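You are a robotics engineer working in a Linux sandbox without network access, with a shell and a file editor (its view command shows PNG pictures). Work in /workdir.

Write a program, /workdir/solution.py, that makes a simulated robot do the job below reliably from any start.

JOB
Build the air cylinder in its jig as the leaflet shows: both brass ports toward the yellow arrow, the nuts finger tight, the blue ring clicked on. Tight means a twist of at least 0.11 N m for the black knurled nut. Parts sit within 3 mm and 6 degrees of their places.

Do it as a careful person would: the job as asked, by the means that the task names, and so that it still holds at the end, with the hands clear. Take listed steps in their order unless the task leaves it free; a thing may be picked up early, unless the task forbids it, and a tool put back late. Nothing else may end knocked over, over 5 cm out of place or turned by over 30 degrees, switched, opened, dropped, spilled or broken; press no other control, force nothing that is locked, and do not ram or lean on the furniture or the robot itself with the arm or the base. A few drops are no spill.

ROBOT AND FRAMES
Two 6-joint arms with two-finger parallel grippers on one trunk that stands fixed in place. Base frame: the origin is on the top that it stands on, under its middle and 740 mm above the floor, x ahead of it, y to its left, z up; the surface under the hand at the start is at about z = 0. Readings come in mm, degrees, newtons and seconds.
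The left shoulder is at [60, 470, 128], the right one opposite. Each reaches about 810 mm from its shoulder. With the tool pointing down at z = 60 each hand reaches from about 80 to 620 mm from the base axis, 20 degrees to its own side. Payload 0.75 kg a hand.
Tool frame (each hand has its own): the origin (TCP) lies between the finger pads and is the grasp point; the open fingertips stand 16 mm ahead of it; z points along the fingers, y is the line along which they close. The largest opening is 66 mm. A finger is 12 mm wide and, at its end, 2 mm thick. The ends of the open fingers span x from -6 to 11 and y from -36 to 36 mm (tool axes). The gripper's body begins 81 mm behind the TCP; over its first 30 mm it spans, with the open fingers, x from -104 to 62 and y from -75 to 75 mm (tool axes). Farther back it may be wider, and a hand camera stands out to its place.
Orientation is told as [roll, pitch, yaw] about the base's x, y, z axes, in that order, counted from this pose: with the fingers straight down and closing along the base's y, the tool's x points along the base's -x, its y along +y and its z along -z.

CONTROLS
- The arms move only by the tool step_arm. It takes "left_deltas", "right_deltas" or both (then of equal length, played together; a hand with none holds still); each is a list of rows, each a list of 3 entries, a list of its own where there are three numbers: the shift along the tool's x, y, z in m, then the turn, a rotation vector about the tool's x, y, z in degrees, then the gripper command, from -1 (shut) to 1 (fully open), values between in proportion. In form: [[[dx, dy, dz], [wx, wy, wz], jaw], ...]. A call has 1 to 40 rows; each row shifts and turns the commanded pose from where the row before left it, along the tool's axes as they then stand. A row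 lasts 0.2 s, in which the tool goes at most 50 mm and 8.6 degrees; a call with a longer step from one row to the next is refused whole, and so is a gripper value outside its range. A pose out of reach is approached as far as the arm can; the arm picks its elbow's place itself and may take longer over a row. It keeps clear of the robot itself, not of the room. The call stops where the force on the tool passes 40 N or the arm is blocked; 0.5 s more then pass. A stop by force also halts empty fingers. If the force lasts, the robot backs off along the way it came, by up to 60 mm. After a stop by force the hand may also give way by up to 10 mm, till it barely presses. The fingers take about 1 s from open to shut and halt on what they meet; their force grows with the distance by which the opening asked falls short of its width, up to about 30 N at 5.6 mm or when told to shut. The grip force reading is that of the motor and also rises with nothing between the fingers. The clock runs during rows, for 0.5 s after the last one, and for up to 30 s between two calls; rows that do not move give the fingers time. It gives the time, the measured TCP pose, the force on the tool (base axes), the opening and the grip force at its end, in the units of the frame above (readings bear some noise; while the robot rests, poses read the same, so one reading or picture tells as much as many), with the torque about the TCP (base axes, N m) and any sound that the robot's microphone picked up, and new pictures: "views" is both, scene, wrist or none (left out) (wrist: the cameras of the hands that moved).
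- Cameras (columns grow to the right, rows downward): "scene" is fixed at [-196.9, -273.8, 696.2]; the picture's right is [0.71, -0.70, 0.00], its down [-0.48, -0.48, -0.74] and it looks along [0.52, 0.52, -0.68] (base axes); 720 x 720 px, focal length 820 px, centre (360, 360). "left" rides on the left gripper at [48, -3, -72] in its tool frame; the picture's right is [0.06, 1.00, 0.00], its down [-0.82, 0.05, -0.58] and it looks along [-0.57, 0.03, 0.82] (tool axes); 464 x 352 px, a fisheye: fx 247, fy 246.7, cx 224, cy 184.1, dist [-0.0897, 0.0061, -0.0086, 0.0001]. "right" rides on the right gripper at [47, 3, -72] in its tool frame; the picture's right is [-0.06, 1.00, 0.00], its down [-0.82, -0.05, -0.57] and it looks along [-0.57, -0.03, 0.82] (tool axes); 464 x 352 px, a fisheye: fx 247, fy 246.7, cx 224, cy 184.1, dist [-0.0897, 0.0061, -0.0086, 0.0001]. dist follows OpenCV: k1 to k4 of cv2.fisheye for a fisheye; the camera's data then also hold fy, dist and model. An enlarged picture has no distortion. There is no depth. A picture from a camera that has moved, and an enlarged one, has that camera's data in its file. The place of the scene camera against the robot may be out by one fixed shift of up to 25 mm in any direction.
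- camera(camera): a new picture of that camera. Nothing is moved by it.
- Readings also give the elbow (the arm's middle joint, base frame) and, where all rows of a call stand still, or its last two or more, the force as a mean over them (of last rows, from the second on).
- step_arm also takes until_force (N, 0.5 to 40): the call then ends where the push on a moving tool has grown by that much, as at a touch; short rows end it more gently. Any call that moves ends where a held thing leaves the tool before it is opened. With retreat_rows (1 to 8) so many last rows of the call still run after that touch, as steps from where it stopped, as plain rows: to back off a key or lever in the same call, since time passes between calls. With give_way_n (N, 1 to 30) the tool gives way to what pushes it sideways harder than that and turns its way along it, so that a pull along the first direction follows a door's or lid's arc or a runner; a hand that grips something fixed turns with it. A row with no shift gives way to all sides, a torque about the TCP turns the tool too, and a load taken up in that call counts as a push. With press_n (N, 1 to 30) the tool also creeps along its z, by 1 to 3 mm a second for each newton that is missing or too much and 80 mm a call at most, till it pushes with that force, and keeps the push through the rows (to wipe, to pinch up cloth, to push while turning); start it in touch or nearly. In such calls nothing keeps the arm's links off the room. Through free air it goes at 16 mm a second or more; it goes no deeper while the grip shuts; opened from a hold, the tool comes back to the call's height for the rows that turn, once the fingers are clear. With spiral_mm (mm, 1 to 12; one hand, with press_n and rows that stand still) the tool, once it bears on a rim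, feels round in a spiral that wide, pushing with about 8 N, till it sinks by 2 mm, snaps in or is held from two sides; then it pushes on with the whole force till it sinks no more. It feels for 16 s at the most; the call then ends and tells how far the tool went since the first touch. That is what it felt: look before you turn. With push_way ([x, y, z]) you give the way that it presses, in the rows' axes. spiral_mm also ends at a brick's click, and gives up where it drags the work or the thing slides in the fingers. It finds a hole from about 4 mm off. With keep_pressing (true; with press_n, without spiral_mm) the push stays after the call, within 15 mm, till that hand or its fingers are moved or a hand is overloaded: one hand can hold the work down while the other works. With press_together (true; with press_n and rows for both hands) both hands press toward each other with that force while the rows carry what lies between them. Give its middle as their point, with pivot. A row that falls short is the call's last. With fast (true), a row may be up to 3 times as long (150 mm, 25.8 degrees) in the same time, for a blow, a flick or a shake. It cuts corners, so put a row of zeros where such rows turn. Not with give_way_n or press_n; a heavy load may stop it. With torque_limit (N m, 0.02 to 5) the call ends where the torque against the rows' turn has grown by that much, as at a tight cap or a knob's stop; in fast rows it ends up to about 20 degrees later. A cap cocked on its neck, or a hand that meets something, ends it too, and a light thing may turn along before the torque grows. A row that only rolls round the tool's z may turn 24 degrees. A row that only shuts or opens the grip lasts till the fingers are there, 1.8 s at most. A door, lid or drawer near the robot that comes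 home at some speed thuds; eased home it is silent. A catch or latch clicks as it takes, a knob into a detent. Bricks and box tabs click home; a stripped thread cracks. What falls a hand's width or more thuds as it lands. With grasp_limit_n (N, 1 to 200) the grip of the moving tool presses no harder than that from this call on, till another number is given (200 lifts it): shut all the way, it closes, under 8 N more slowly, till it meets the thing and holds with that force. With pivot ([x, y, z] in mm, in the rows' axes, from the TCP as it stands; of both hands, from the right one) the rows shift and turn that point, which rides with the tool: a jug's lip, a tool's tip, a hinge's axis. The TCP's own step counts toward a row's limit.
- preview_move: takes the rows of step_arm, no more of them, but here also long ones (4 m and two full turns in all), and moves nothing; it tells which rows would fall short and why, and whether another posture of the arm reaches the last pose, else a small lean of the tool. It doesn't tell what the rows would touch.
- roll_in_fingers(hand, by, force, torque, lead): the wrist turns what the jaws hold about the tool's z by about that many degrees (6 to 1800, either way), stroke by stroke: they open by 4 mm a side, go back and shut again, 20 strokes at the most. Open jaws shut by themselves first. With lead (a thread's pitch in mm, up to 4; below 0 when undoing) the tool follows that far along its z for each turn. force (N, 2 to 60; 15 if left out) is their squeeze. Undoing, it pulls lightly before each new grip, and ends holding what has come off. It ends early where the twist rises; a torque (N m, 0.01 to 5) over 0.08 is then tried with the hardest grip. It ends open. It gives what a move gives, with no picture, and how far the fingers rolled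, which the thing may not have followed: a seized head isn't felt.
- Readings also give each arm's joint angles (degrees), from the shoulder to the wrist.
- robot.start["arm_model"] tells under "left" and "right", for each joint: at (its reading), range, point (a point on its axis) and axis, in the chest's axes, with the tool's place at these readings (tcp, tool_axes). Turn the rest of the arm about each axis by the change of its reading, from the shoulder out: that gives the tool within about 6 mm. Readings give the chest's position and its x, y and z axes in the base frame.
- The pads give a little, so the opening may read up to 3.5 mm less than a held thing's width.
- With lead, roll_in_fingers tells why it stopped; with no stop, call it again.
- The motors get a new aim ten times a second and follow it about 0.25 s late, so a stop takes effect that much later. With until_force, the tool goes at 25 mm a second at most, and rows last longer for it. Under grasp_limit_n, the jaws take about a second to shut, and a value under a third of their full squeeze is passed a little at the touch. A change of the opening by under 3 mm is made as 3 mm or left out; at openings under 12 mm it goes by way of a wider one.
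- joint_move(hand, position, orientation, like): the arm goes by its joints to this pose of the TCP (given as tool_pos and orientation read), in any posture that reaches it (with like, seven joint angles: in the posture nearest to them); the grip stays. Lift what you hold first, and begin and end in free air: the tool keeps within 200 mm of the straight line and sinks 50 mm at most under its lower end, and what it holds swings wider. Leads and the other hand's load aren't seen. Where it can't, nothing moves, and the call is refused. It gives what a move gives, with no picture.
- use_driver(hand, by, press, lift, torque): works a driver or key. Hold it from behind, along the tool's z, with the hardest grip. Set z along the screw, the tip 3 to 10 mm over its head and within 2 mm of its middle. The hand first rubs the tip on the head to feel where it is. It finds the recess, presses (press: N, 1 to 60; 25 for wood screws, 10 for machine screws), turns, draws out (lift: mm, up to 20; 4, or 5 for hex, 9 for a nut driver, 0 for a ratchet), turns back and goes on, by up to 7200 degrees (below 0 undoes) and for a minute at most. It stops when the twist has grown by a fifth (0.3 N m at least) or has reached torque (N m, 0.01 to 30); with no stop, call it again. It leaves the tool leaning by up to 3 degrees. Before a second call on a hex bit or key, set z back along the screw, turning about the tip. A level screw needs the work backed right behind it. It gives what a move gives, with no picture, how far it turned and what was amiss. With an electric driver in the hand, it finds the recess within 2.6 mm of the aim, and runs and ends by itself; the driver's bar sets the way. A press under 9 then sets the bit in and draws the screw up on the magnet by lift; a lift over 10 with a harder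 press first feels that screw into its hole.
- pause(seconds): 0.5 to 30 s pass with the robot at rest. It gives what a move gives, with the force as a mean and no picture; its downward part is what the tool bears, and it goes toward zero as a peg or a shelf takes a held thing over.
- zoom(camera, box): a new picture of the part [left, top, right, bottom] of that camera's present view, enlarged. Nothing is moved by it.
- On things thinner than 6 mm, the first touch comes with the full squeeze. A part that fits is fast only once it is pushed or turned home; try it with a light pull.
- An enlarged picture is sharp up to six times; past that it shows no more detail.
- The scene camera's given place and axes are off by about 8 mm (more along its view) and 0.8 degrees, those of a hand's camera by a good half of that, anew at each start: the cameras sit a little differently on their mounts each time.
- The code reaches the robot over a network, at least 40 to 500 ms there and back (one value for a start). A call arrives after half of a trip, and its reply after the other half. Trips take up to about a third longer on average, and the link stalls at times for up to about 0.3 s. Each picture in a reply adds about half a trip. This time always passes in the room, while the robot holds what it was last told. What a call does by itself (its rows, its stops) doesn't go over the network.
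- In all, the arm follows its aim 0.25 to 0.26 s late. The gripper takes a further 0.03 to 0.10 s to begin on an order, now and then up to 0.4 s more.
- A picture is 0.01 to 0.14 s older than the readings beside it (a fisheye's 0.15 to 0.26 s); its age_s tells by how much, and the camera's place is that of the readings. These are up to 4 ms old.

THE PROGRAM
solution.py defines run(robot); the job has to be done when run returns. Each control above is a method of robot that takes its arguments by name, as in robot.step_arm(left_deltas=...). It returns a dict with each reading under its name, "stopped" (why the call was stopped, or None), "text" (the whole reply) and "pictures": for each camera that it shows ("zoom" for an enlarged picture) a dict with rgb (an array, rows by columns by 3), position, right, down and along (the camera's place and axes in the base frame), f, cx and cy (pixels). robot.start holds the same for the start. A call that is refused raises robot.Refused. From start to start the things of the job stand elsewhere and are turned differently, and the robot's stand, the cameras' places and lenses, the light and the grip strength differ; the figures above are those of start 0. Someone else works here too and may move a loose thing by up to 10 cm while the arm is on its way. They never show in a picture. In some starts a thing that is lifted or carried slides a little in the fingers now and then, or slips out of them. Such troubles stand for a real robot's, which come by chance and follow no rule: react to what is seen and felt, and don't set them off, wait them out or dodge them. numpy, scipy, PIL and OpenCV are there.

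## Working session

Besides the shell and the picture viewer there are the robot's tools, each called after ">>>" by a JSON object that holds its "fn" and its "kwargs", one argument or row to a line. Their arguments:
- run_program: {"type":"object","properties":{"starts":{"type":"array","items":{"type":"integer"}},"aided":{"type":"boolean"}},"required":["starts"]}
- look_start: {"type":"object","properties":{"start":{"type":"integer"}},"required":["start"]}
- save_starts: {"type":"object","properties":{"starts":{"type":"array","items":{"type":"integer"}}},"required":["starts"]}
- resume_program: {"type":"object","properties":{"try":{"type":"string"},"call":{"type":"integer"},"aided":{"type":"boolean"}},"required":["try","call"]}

Start 0 reads:
time: 0.0
left_tool_pos: [304.8, 369.9, 246.6]
left_orientation: [0.4, 1.0, -0.1]
left_contact_force: [-0.5, -0.2, 0.8]
left_torque: [0.03, -0.04, 0.01]
left_finger_gap: 66.0
left_grasp_force: 0.1
left_joint angles: [22.2, -17.1, 0.0, 104.4, 0.1, 93.8, 22.1]
left_elbow: [31.4, 482.2, 432.0]
right_tool_pos: [287.7, 4.3, 209.2]
right_orientation: [-1.2, 0.6, 0.4]
right_contact_force: [0.9, 1.5, 0.6]
right_torque: [-0.03, 0.01, 0.02]
right_finger_gap: 66.0
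right_grasp_force: 0.1
right_joint angles: [64.3, 43.4, 0.0, 26.4, 0.1, 111.5, 63.9]
right_elbow: [167.9, -245.0, 305.1]
chest position: [-0.2, 0.1, 128.1]
chest axes: [[1.0, 0.0, 0.0], [0.0, 1.0, 0.0], [0.0, 0.0, 1.0]]
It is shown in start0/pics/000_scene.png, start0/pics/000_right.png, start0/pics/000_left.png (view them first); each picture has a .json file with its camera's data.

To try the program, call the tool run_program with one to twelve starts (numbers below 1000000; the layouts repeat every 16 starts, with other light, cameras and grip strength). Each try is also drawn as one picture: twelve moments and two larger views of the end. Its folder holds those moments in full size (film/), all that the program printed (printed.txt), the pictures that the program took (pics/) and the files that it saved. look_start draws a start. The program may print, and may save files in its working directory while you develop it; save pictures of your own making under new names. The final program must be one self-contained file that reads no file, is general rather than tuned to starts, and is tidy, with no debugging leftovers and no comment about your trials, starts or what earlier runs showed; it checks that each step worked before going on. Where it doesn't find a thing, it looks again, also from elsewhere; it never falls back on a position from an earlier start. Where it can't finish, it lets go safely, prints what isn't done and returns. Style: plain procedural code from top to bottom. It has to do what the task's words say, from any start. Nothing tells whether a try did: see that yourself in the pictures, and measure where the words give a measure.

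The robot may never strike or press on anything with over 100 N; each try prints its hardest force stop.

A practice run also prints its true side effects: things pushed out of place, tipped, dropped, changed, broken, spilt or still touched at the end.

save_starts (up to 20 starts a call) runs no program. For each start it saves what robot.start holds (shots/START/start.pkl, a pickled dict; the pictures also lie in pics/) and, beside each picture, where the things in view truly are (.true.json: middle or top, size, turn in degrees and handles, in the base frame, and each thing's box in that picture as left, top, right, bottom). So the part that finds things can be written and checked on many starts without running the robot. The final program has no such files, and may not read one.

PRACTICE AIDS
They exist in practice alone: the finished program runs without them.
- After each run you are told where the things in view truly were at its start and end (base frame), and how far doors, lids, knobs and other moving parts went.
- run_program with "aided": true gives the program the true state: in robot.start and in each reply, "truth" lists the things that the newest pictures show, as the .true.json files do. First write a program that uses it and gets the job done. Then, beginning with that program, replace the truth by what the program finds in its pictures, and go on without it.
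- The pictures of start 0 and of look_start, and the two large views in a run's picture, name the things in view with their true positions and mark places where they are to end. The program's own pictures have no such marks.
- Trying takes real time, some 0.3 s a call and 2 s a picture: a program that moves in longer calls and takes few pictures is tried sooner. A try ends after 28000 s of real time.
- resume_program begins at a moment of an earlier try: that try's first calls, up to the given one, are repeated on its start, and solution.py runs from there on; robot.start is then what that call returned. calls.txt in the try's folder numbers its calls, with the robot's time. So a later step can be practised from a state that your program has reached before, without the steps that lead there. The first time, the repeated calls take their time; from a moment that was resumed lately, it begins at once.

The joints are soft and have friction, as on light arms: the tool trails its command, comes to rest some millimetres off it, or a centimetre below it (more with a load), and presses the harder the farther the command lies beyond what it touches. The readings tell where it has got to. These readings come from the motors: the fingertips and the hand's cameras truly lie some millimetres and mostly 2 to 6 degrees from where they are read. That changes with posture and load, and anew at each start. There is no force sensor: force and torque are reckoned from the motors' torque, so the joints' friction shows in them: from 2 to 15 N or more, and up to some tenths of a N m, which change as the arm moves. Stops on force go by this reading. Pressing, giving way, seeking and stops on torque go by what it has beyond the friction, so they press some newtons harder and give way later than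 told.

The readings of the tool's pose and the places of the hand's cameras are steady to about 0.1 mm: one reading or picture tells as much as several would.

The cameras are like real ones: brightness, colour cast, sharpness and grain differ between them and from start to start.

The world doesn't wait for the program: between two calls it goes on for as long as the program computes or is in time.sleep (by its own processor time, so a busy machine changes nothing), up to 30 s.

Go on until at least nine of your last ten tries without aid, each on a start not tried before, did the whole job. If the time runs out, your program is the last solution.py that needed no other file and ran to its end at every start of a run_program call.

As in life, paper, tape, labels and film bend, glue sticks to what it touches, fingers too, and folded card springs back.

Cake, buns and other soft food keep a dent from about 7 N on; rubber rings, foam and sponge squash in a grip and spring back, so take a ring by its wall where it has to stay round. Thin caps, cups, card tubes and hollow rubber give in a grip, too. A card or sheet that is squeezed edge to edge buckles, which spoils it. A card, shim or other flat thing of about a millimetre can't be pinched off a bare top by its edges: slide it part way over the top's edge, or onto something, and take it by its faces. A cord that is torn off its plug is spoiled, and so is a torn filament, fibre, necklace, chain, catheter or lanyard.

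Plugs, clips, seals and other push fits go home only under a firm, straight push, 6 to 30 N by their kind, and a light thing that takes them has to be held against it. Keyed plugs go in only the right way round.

```bash
cd /workdir; ls -laR . | head -60; cat start0/pics/*.json; nproc; free -g; python3 -c "import cv2, scipy, numpy, sys; print(cv2.__version__, scipy.__version__, numpy.__version__, sys.version)"
```

```text
.:
total 16
drwxr-xr-x  4 agent agent 4096 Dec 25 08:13 .
drwxr-xr-x 22 root  root  4096 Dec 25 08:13 ..
drwxr-xr-x  2 agent agent 4096 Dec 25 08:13 pics
drwxr-xr-x  3 agent agent 4096 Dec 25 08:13 start0

./pics:
total 8
drwxr-xr-x 2 agent agent 4096 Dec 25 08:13 .
drwxr-xr-x 4 agent agent 4096 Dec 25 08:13 ..

./start0:
total 12
drwxr-xr-x 3 agent agent 4096 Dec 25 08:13 .
drwxr-xr-x 4 agent agent 4096 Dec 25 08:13 ..
drwxr-xr-x 2 agent agent 4096 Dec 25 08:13 pics

./start0/pics:
total 1232
drwxr-xr-x 2 agent agent   4096 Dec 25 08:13 .
drwxr-xr-x 3 agent agent   4096 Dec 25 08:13 ..
-rw-r--r-- 1 agent agent    272 Jan  1  1970 000_left.json
-rw-r--r-- 1 agent agent 235065 Jan  1  1970 000_left.png
-rw-r--r-- 1 agent agent    270 Jan  1  1970 000_right.json
-rw-r--r-- 1 agent agent 251034 Jan  1  1970 000_right.png
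-rw-r--r-- 1 agent agent    197 Jan  1  1970 000_scene.json
-rw-r--r-- 1 agent agent 746321 Jan  1  1970 000_scene.png
{"position": [259.6, 365.4, 318.5], "right": [-0.0587, 0.9983, 0.0076], "down": [0.8271, 0.0444, 0.5602], "along": [0.5589, 0.0392, -0.8283], "f": 247.0, "cx": 224.0, "cy": 184.1, "fy": 246.7, "dist": [-0.0897, 0.0061, -0.0086, 0.0001], "model": "fisheye", "age_s": 0.185}{"position": [241.0, 9.9, 281.4], "right": [0.052, 0.9984, -0.0207], "down": [0.8237, -0.0311, 0.5662], "along": [0.5647, -0.0466, -0.824], "f": 247.0, "cx": 224.0, "cy": 184.1, "fy": 246.7, "dist": [-0.0897, 0.0061, -0.0086, 0.0001], "model": "fisheye", "age_s": 0.161}{"position": [-196.9, -273.8, 696.2], "right": [0.7097, -0.7045, 0.0], "down": [-0.4758, -0.4793, -0.7375], "along": [0.5196, 0.5234, -0.6753], "f": 819.6, "cx": 360.0, "cy": 360.0, "age_s": 0.052}2
               total        used        free      shared  buff/cache   available
Mem:               3           0           3           0           0           3
Swap:              0           0           0
4.12.0 1.16.1 2.3.5 3.13.15 (main, Aug  5 2026, 12:25:43) [GCC 15.3.0]
```

View /workdir/start0/pics/000_scene.png

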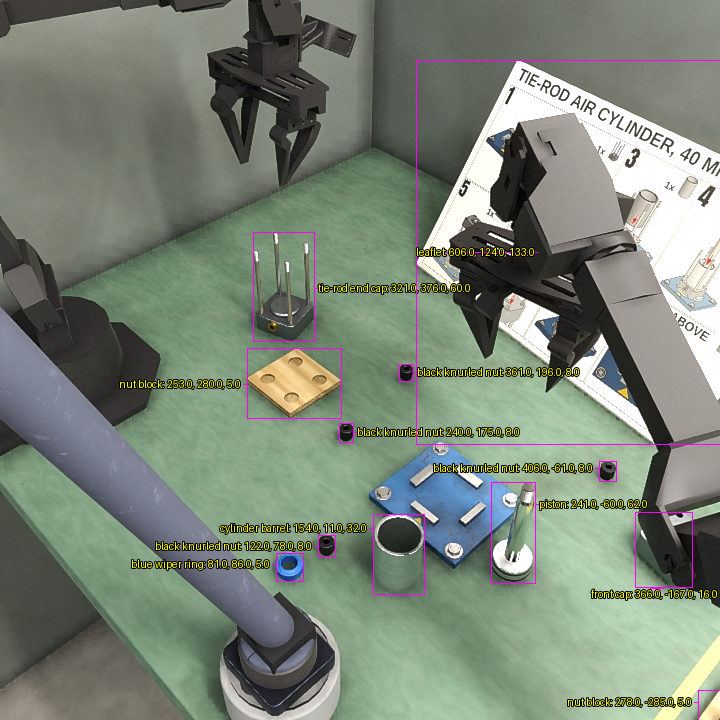

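View /workdir/start0/pics/000_right.png

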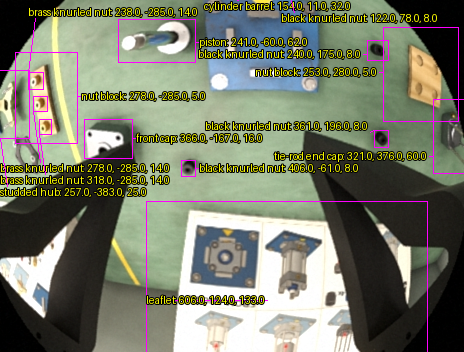

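View /workdir/start0/pics/000_left.png

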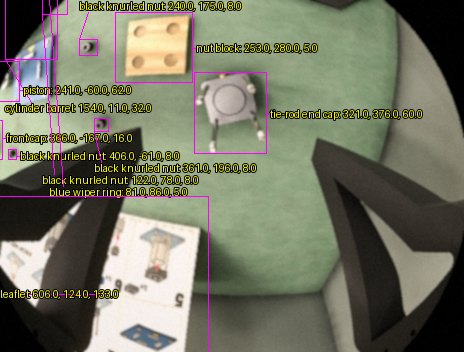

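>>> {"fn": "save_starts", "kwargs": {
  "starts": [0,1,2,3,4,5,6,7,8,9,10,11,12,13,14,15]
}}

```text
shots/0: start.pkl, pics/000_scene.true.json, pics/000_right.true.json, pics/000_left.true.json
shots/1: start.pkl, pics/000_scene.true.json, pics/000_right.true.json, pics/000_left.true.json
shots/2: start.pkl, pics/000_scene.true.json, pics/000_right.true.json, pics/000_left.true.json
shots/3: start.pkl, pics/000_scene.true.json, pics/000_right.true.json, pics/000_left.true.json
shots/4: start.pkl, pics/000_scene.true.json, pics/000_right.true.json, pics/000_left.true.json
shots/5: start.pkl, pics/000_scene.true.json, pics/000_right.true.json, pics/000_left.true.json
shots/6: start.pkl, pics/000_scene.true.json, pics/000_right.true.json, pics/000_left.true.json
shots/7: start.pkl, pics/000_scene.true.json, pics/000_right.true.json, pics/000_left.true.json
shots/8: start.pkl, pics/000_scene.true.json, pics/000_right.true.json, pics/000_left.true.json
shots/9: start.pkl, pics/000_scene.true.json, pics/000_right.true.json, pics/000_left.true.json
shots/10: start.pkl, pics/000_scene.true.json, pics/000_right.true.json, pics/000_left.true.json
shots/11: start.pkl, pics/000_scene.true.json, pics/000_right.true.json, pics/000_left.true.json
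shots/12: start.pkl, pics/000_scene.true.json, pics/000_right.true.json, pics/000_left.true.json
shots/13: start.pkl, pics/000_scene.true.json, pics/000_right.true.json, pics/000_left.true.json
shots/14: start.pkl, pics/000_scene.true.json, pics/000_right.true.json, pics/000_left.true.json
shots/15: start.pkl, pics/000_scene.true.json, pics/000_right.true.json, pics/000_left.true.json
```

```bash
cd /workdir; ls -R shots/0; cat shots/0/pics/000_scene.true.json; echo; cat shots/0/pics/000_right.true.json; python3 -c "
import pickle
s=pickle.load(open('shots/0/start.pkl','rb'))
for k,v in s.items():
    if k=='pictures':
        for c,p in v.items(): print(c,{a:(b if a!='rgb' else b.shape) for a,b in p.items()})
    else: print(k,':',v)
"
```

```text
shots/0:
pics
start.pkl

shots/0/pics:
000_left.json
000_left.png
000_left.true.json
000_right.json
000_right.png
000_right.true.json
000_scene.json
000_scene.png
000_scene.true.json
{"time_s": 0.0, "things": [{"name": "tie-rod end cap", "centre": [321.0, 376.0, 60.0], "size": [58.0, 61.0, 120.0], "yaw": -72.0, "tilt": 0, "foot_top_z": [0.0, 120.0], "box": [253, 232, 314, 341]}, {"name": "cylinder barrel", "centre": [154.0, 11.0, 32.0], "size": [46.0, 46.0, 64.0], "yaw": -69.0, "tilt": 0, "foot_top_z": [0.0, 64.0], "box": [373, 514, 424, 594]}, {"name": "piston", "centre": [241.0, -60.0, 62.0], "size": [39.0, 39.0, 123.0], "yaw": 74.0, "tilt": 0, "foot_top_z": [0.0, 123.0], "box": [491, 482, 535, 583]}, {"name": "front cap", "centre": [366.0, -167.0, 16.0], "size": [58.0, 61.0, 32.0], "yaw": -13.0, "tilt": 0, "foot_top_z": [0.0, 32.0], "box": [635, 512, 692, 587]}, {"name": "black knurled nut", "centre": [240.0, 175.0, 8.0], "size": [16.0, 16.0, 16.0], "yaw": -83.0, "tilt": 0, "foot_top_z": [0.0, 16.0], "box": [339, 423, 353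, 442]}, {"name": "black knurled nut", "centre": [406.0, -61.0, 8.0], "size": [16.0, 16.0, 16.0], "yaw": -136.0, "tilt": 0, "foot_top_z": [0.0, 16.0], "box": [599, 461, 616, 481]}, {"name": "black knurled nut", "centre": [361.0, 196.0, 8.0], "size": [16.0, 16.0, 16.0], "yaw": -135.0, "tilt": 0, "foot_top_z": [0.0, 16.0], "box": [399, 364, 413, 381]}, {"name": "black knurled nut", "centre": [122.0, 78.0, 8.0], "size": [16.0, 16.0, 16.0], "yaw": 98.0, "tilt": 0, "foot_top_z": [0.0, 16.0], "box": [318, 535, 335, 556]}, {"name": "blue wiper ring", "centre": [81.0, 86.0, 5.0], "size": [26.0, 26.0, 10.0], "yaw": 83.0, "tilt": 0, "foot_top_z": [0.0, 10.0], "box": [276, 553, 303, 581]}, {"name": "nut block", "centre": [253.0, 280.0, 5.0], "size": [80.0, 80.0, 10.0], "yaw": -90.0, "tilt": 0, "foot_top_z": [0.0, 10.0], "box": [247, 348, 341, 418]}, {"name": "brass knurled nut", "centre": [278.0, -285.0, 14.0], "size": [16.0, 16.0, 16.0], "yaw": 90.0, "tilt": 0, "foot_top_z": [6.0, 22.0]}, {"name": "brass knurled nut", "centre": [318.0, -285.0, 14.0], "size": [16.0, 16.0, 16.0], "yaw": 90.0, "tilt": 0, "foot_top_z": [6.0, 22.0]}, {"name": "brass knurled nut", "centre": [238.0, -285.0, 14.0], "size": [16.0, 16.0, 16.0], "yaw": 90.0, "tilt": 0, "foot_top_z": [6.0, 22.0]}, {"name": "nut block", "centre": [278.0, -285.0, 5.0], "size": [40.0, 116.0, 10.0], "yaw": -90.0, "tilt": 0, "foot_top_z": [0.0, 10.0], "box": [698, 690, 720, 720]}, {"name": "leaflet", "centre": [606.0, 124.0, 133.0], "size": [420.0, 193.0, 265.0], "yaw": -98.0, "tilt": 0, "foot_top_z": [0.0, 265.0], "box": [416, 60, 720, 444]}, {"name": "studded hub", "centre": [257.0, -383.0, 25.0], "size": [86.0, 77.0, 49.0], "yaw": -76.0, "tilt": 0, "foot_top_z": [0.0, 49.0]}]}
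{"time_s": 0.0, "things": [{"name": "tie-rod end cap", "centre": [321.0, 376.0, 60.0], "size": [58.0, 61.0, 120.0], "yaw": -72.0, "tilt": 0, "foot_top_z": [0.0, 120.0], "box": [433, 99, 469, 173]}, {"name": "cylinder barrel", "centre": [154.0, 11.0, 32.0], "size": [46.0, 46.0, 64.0], "yaw": -69.0, "tilt": 0, "foot_top_z": [0.0, 64.0], "box": [204, -60, 272, -14]}, {"name": "piston", "centre": [241.0, -60.0, 62.0], "size": [39.0, 39.0, 123.0], "yaw": 74.0, "tilt": 0, "foot_top_z": [0.0, 123.0], "box": [118, 19, 195, 62]}, {"name": "front cap", "centre": [366.0, -167.0, 16.0], "size": [58.0, 61.0, 32.0], "yaw": -13.0, "tilt": 0, "foot_top_z": [0.0, 32.0], "box": [84, 119, 132, 158]}, {"name": "black knurled nut", "centre": [240.0, 175.0, 8.0], "size": [16.0, 16.0, 16.0], "yaw": -83.0, "tilt": 0, "foot_top_z": [0.0, 16.0], "box": [367, 40, 388, 60]}, {"name": "black knurled nut", "centre": [406.0, -61.0, 8.0], "size": [16.0, 16.0, 16.0], "yaw": -136.0, "tilt": 0, "foot_top_z": [0.0, 16.0], "box": [181, 160, 195, 176]}, {"name": "black knurled nut", "centre": [361.0, 196.0, 8.0], "size": [16.0, 16.0, 16.0], "yaw": -135.0, "tilt": 0, "foot_top_z": [0.0, 16.0], "box": [374, 130, 388, 147]}, {"name": "black knurled nut", "centre": [122.0, 78.0, 8.0], "size": [16.0, 16.0, 16.0], "yaw": 98.0, "tilt": 0, "foot_top_z": [0.0, 16.0], "box": [281, -54, 308, -37]}, {"name": "blue wiper ring", "centre": [81.0, 86.0, 5.0], "size": [26.0, 26.0, 10.0], "yaw": 83.0, "tilt": 0, "foot_top_z": [0.0, 10.0]}, {"name": "nut block", "centre": [253.0, 280.0, 5.0], "size": [80.0, 80.0, 10.0], "yaw": -90.0, "tilt": 0, "foot_top_z": [0.0, 10.0], "box": [383, 27, 458, 121]}, {"name": "brass knurled nut", "centre": [278.0, -285.0, 14.0], "size": [16.0, 16.0, 16.0], "yaw": 90.0, "tilt": 0, "foot_top_z":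 [6.0, 22.0], "box": [33, 96, 47, 111]}, {"name": "brass knurled nut", "centre": [318.0, -285.0, 14.0], "size": [16.0, 16.0, 16.0], "yaw": 90.0, "tilt": 0, "foot_top_z": [6.0, 22.0], "box": [39, 119, 51, 134]}, {"name": "brass knurled nut", "centre": [238.0, -285.0, 14.0], "size": [16.0, 16.0, 16.0], "yaw": 90.0, "tilt": 0, "foot_top_z": [6.0, 22.0], "box": [28, 72, 43, 89]}, {"name": "nut block", "centre": [278.0, -285.0, 5.0], "size": [40.0, 116.0, 10.0], "yaw": -90.0, "tilt": 0, "foot_top_z": [0.0, 10.0], "box": [15, 52, 77, 143]}, {"name": "leaflet", "centre": [606.0, 124.0, 133.0], "size": [420.0, 193.0, 265.0], "yaw": -98.0, "tilt": 0, "foot_top_z": [0.0, 265.0], "box": [146, 201, 427, 401]}, {"name": "studded hub", "centre": [257.0, -383.0, 25.0], "size": [86.0, 77.0, 49.0], "yaw": -76.0, "tilt": 0, "foot_top_z": [0.0, 49.0], "box": [-14, 70, 29, 138]}]}stopped : None
text : time: 0.0
left_tool_pos: [304.8, 369.9, 246.6]
left_orientation: [0.4, 1.0, -0.1]
left_contact_force: [-0.5, -0.2, 0.8]
left_torque: [0.03, -0.04, 0.01]
left_finger_gap: 66.0
left_grasp_force: 0.1
left_joint angles: [22.2, -17.1, 0.0, 104.4, 0.1, 93.8, 22.1]
left_elbow: [31.4, 482.2, 432.0]
right_tool_pos: [287.7, 4.3, 209.2]
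right_orientation: [-1.2, 0.6, 0.4]
right_contact_force: [0.9, 1.5, 0.6]
right_torque: [-0.03, 0.01, 0.02]
right_finger_gap: 66.0
right_grasp_force: 0.1
right_joint angles: [64.3, 43.4, 0.0, 26.4, 0.1, 111.5, 63.9]
right_elbow: [167.9, -245.0, 305.1]
chest position: [-0.2, 0.1, 128.1]
chest axes: [[1.0, 0.0, 0.0], [0.0, 1.0, 0.0], [0.0, 0.0, 1.0]]
time : 0.0
left_tool_pos : [304.8, 369.9, 246.6]
left_orientation : [0.4, 1.0, -0.1]
left_contact_force : [-0.5, -0.2, 0.8]
left_torque : [0.03, -0.04, 0.01]
left_finger_gap : 66.0
left_grasp_force : 0.1
left_joint angles : [22.2, -17.1, 0.0, 104.4, 0.1, 93.8, 22.1]
left_elbow : [31.4, 482.2, 432.0]
right_tool_pos : [287.7, 4.3, 209.2]
right_orientation : [-1.2, 0.6, 0.4]
right_contact_force : [0.9, 1.5, 0.6]
right_torque : [-0.03, 0.01, 0.02]
right_finger_gap : 66.0
right_grasp_force : 0.1
right_joint angles : [64.3, 43.4, 0.0, 26.4, 0.1, 111.5, 63.9]
right_elbow : [167.9, -245.0, 305.1]
chest position : [-0.2, 0.1, 128.1]
chest axes : [[1.0, 0.0, 0.0], [0.0, 1.0, 0.0], [0.0, 0.0, 1.0]]
scene {'position': array([-196.9, -273.8,  696.2]), 'right': array([ 0.7097, -0.7045,  0.    ]), 'down': array([-0.4758, -0.4793, -0.7375]), 'along': array([ 0.5196,  0.5234, -0.6753]), 'f': 819.6, 'cx': 360.0, 'cy': 360.0, 'age_s': 0.052, 'rgb': (720, 720, 3)}
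right {'position': array([241. ,   9.9, 281.4]), 'right': array([ 0.052 ,  0.9984, -0.0207]), 'down': array([ 0.8237, -0.0311,  0.5662]), 'along': array([ 0.5647, -0.0466, -0.824 ]), 'f': 247.0, 'cx': 224.0, 'cy': 184.1, 'fy': 246.7, 'dist': array([-0.0897,  0.0061, -0.0086,  0.0001]), 'model': 'fisheye', 'age_s': 0.161, 'rgb': (352, 464, 3)}
left {'position': array([259.6, 365.4, 318.5]), 'right': array([-0.0587,  0.9983,  0.0076]), 'down': array([0.8271, 0.0444, 0.5602]), 'along': array([ 0.5589,  0.0392, -0.8283]), 'f': 247.0, 'cx': 224.0, 'cy': 184.1, 'fy': 246.7, 'dist': array([-0.0897,  0.0061, -0.0086,  0.0001]), 'model': 'fisheye', 'age_s': 0.185, 'rgb': (352, 464, 3)}
arm_model : {'left': {'at': [22.19, -17.09, 0.0, 104.41, 0.05, 93.78, 22.08], 'range': [[-175.0, 175.0], [-104.0, 70.0], [0.0, 0.0], [2.0, 178.0], [-175.0, 175.0], [-105.0, 126.0], [-175.0, 175.0]], 'point': [[60.0, 470.0, -48.0], [60.0, 470.0, 0.0], [60.0, 470.0, 0.0], [31.1, 481.8, 304.3], [216.0, 406.3, 313.7], [308.5, 368.6, 318.3], [306.6, 369.3, 213.6]], 'axis': [[0.0, 0.0, -1.0], [0.3777, 0.9259, 0.0], [0.0, 0.0, 0.0], [0.3777, 0.9259, 0.0], [-0.9249, 0.3773, -0.0469], [0.3778, 0.9259, -0.0009], [0.018, -0.0064, 0.9998]], 'slides': [False, False, False, False, False, False, False], 'tcp': [305.0, 369.9, 118.6], 'tool_axes': [[-0.9999, 0.0013, 0.0172], [0.0014, 1.0, 0.0064], [-0.0172, 0.0064, -0.9998]]}, 'right': {'at': [64.33, 43.37, 0.0, 26.43, 0.1, 111.52, 63.89], 'range': [[-175.0, 175.0], [-104.0, 70.0], [0.0, 0.0], [2.0, 178.0], [-175.0, 175.0], [-105.0, 126.0], [-175.0, 175.0]], 'point': [[60.0, -470.0, -48.0], [60.0, -470.0, 0.0], [60.0, -470.0, 0.0], [168.0, -245.3, 177.2], [249.3, -76.1, 246.2], [289.9, 8.5, 280.8], [288.7, 6.4, 176.0]], 'axis': [[0.0, 0.0, 1.0], [-0.9013, 0.4332, 0.0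], [0.0, 0.0, 0.0], [-0.9013, 0.4332, 0.0], [0.4065, 0.8459, 0.3452], [-0.9016, 0.4326, 0.0017], [-0.0116, -0.0202, -0.9997]], 'slides': [False, False, False, False, False, False, False], 'tcp': [287.7, 4.4, 81.1], 'tool_axes': [[-0.9999, -0.0074, 0.0109], [-0.0076, 0.9998, -0.0201], [-0.0108, -0.0202, -0.9997]]}}
```

```bash
cd /workdir; mkdir -p dev/out; python3 -c "
import pickle, numpy as np, cv2
for g in range(4):
    ims=[]
    for i in range(g*4,g*4+4):
        s=pickle.load(open(f'shots/{i}/start.pkl','rb'))
        im=s['pictures']['scene']['rgb'][:,:,::-1].copy()
        cv2.putText(im,str(i),(10,40),0,1.2,(0,0,255),2)
        ims.append(im)
        p=s['pictures']['scene']
        print(i,p['position'],p['along'],p['f'],s['left_tool_pos'],s['right_tool_pos'])
    cv2.imwrite(f'dev/out/scenes{g}.png',np.vstack([np.hstack(ims[:2]),np.hstack(ims[2:])]))
"
```

```text
0 [-196.9 -273.8  696.2] [ 0.5196  0.5234 -0.6753] 819.6 [304.8, 369.9, 246.6] [287.7, 4.3, 209.2]
1 [ 36.9  84.9 928.5] [ 0.2455  0.0464 -0.9683] 812.1 [324.2, 139.5, 210.4] [333.4, -111.5, 210.0]
2 [ -34.6 -446.1  928.7] [ 0.3053  0.6055 -0.735 ] 989.1 [252.8, 371.8, 328.7] [394.6, -470.2, 202.2]
3 [-144.5   23.1 1336.7] [ 0.2121  0.0105 -0.9772] 989.1 [312.1, 279.7, 339.9] [287.5, 15.0, 196.1]
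4 [ -68.1  -77.2 1051.8] [ 0.234   0.0125 -0.9722] 664.8 [290.1, 302.6, 333.6] [394.8, -469.5, 201.9]
5 [-59.6 181.3 983.2] [ 0.28   -0.0089 -0.96  ] 793.8 [339.9, 310.5, 280.0] [284.9, -34.0, 209.0]
6 [  11.6 -118.8 1048.2] [ 0.2094  0.0411 -0.977 ] 637.2 [279.9, 362.3, 275.5] [394.7, -469.4, 202.0]
7 [-239.7  -89.7 1322.9] [ 0.3337  0.154  -0.93  ] 944.1 [272.9, 227.0, 319.5] [286.5, -12.5, 208.9]
8 [ -65.3   40.1 1075.6] [ 0.2865  0.009  -0.9581] 548.0 [372.4, 412.8, 264.2] [394.8, -469.4, 202.2]
9 [ 95.  242.5 982.7] [ 0.1983 -0.0589 -0.9784] 748.9 [344.8, 414.5, 263.1] [287.2, -1.7, 209.2]
10 [-189.6 -494.4  904.9] [ 0.325   0.5848 -0.7432] 913.6 [281.4, 397.6, 288.2] [394.8, -470.5, 202.4]
11 [-586.1 -687.1  380.3] [ 0.6774  0.7077 -0.2005] 989.1 [360.4, 456.1, 304.6] [286.5, -23.2, 209.1]
12 [ 27.2 220.5 996.2] [ 0.1579 -0.0502 -0.9862] 777.5 [386.8, 391.8, 269.9] [345.6, -59.7, 209.2]
13 [ -32.9 -340.  1025.6] [ 0.184   0.3991 -0.8982] 737.6 [250.8, 373.9, 313.0] [394.9, -469.4, 202.1]
14 [-76.1  83.5 943. ] [ 0.2796  0.0179 -0.96  ] 797.7 [284.8, 306.6, 294.2] [287.3, 4.3, 208.8]
15 [-153.2 -134.  1433.6] [ 0.308   0.0893 -0.9472] 811.7 [323.1, 489.4, 300.4] [394.8, -469.4, 202.2]
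```

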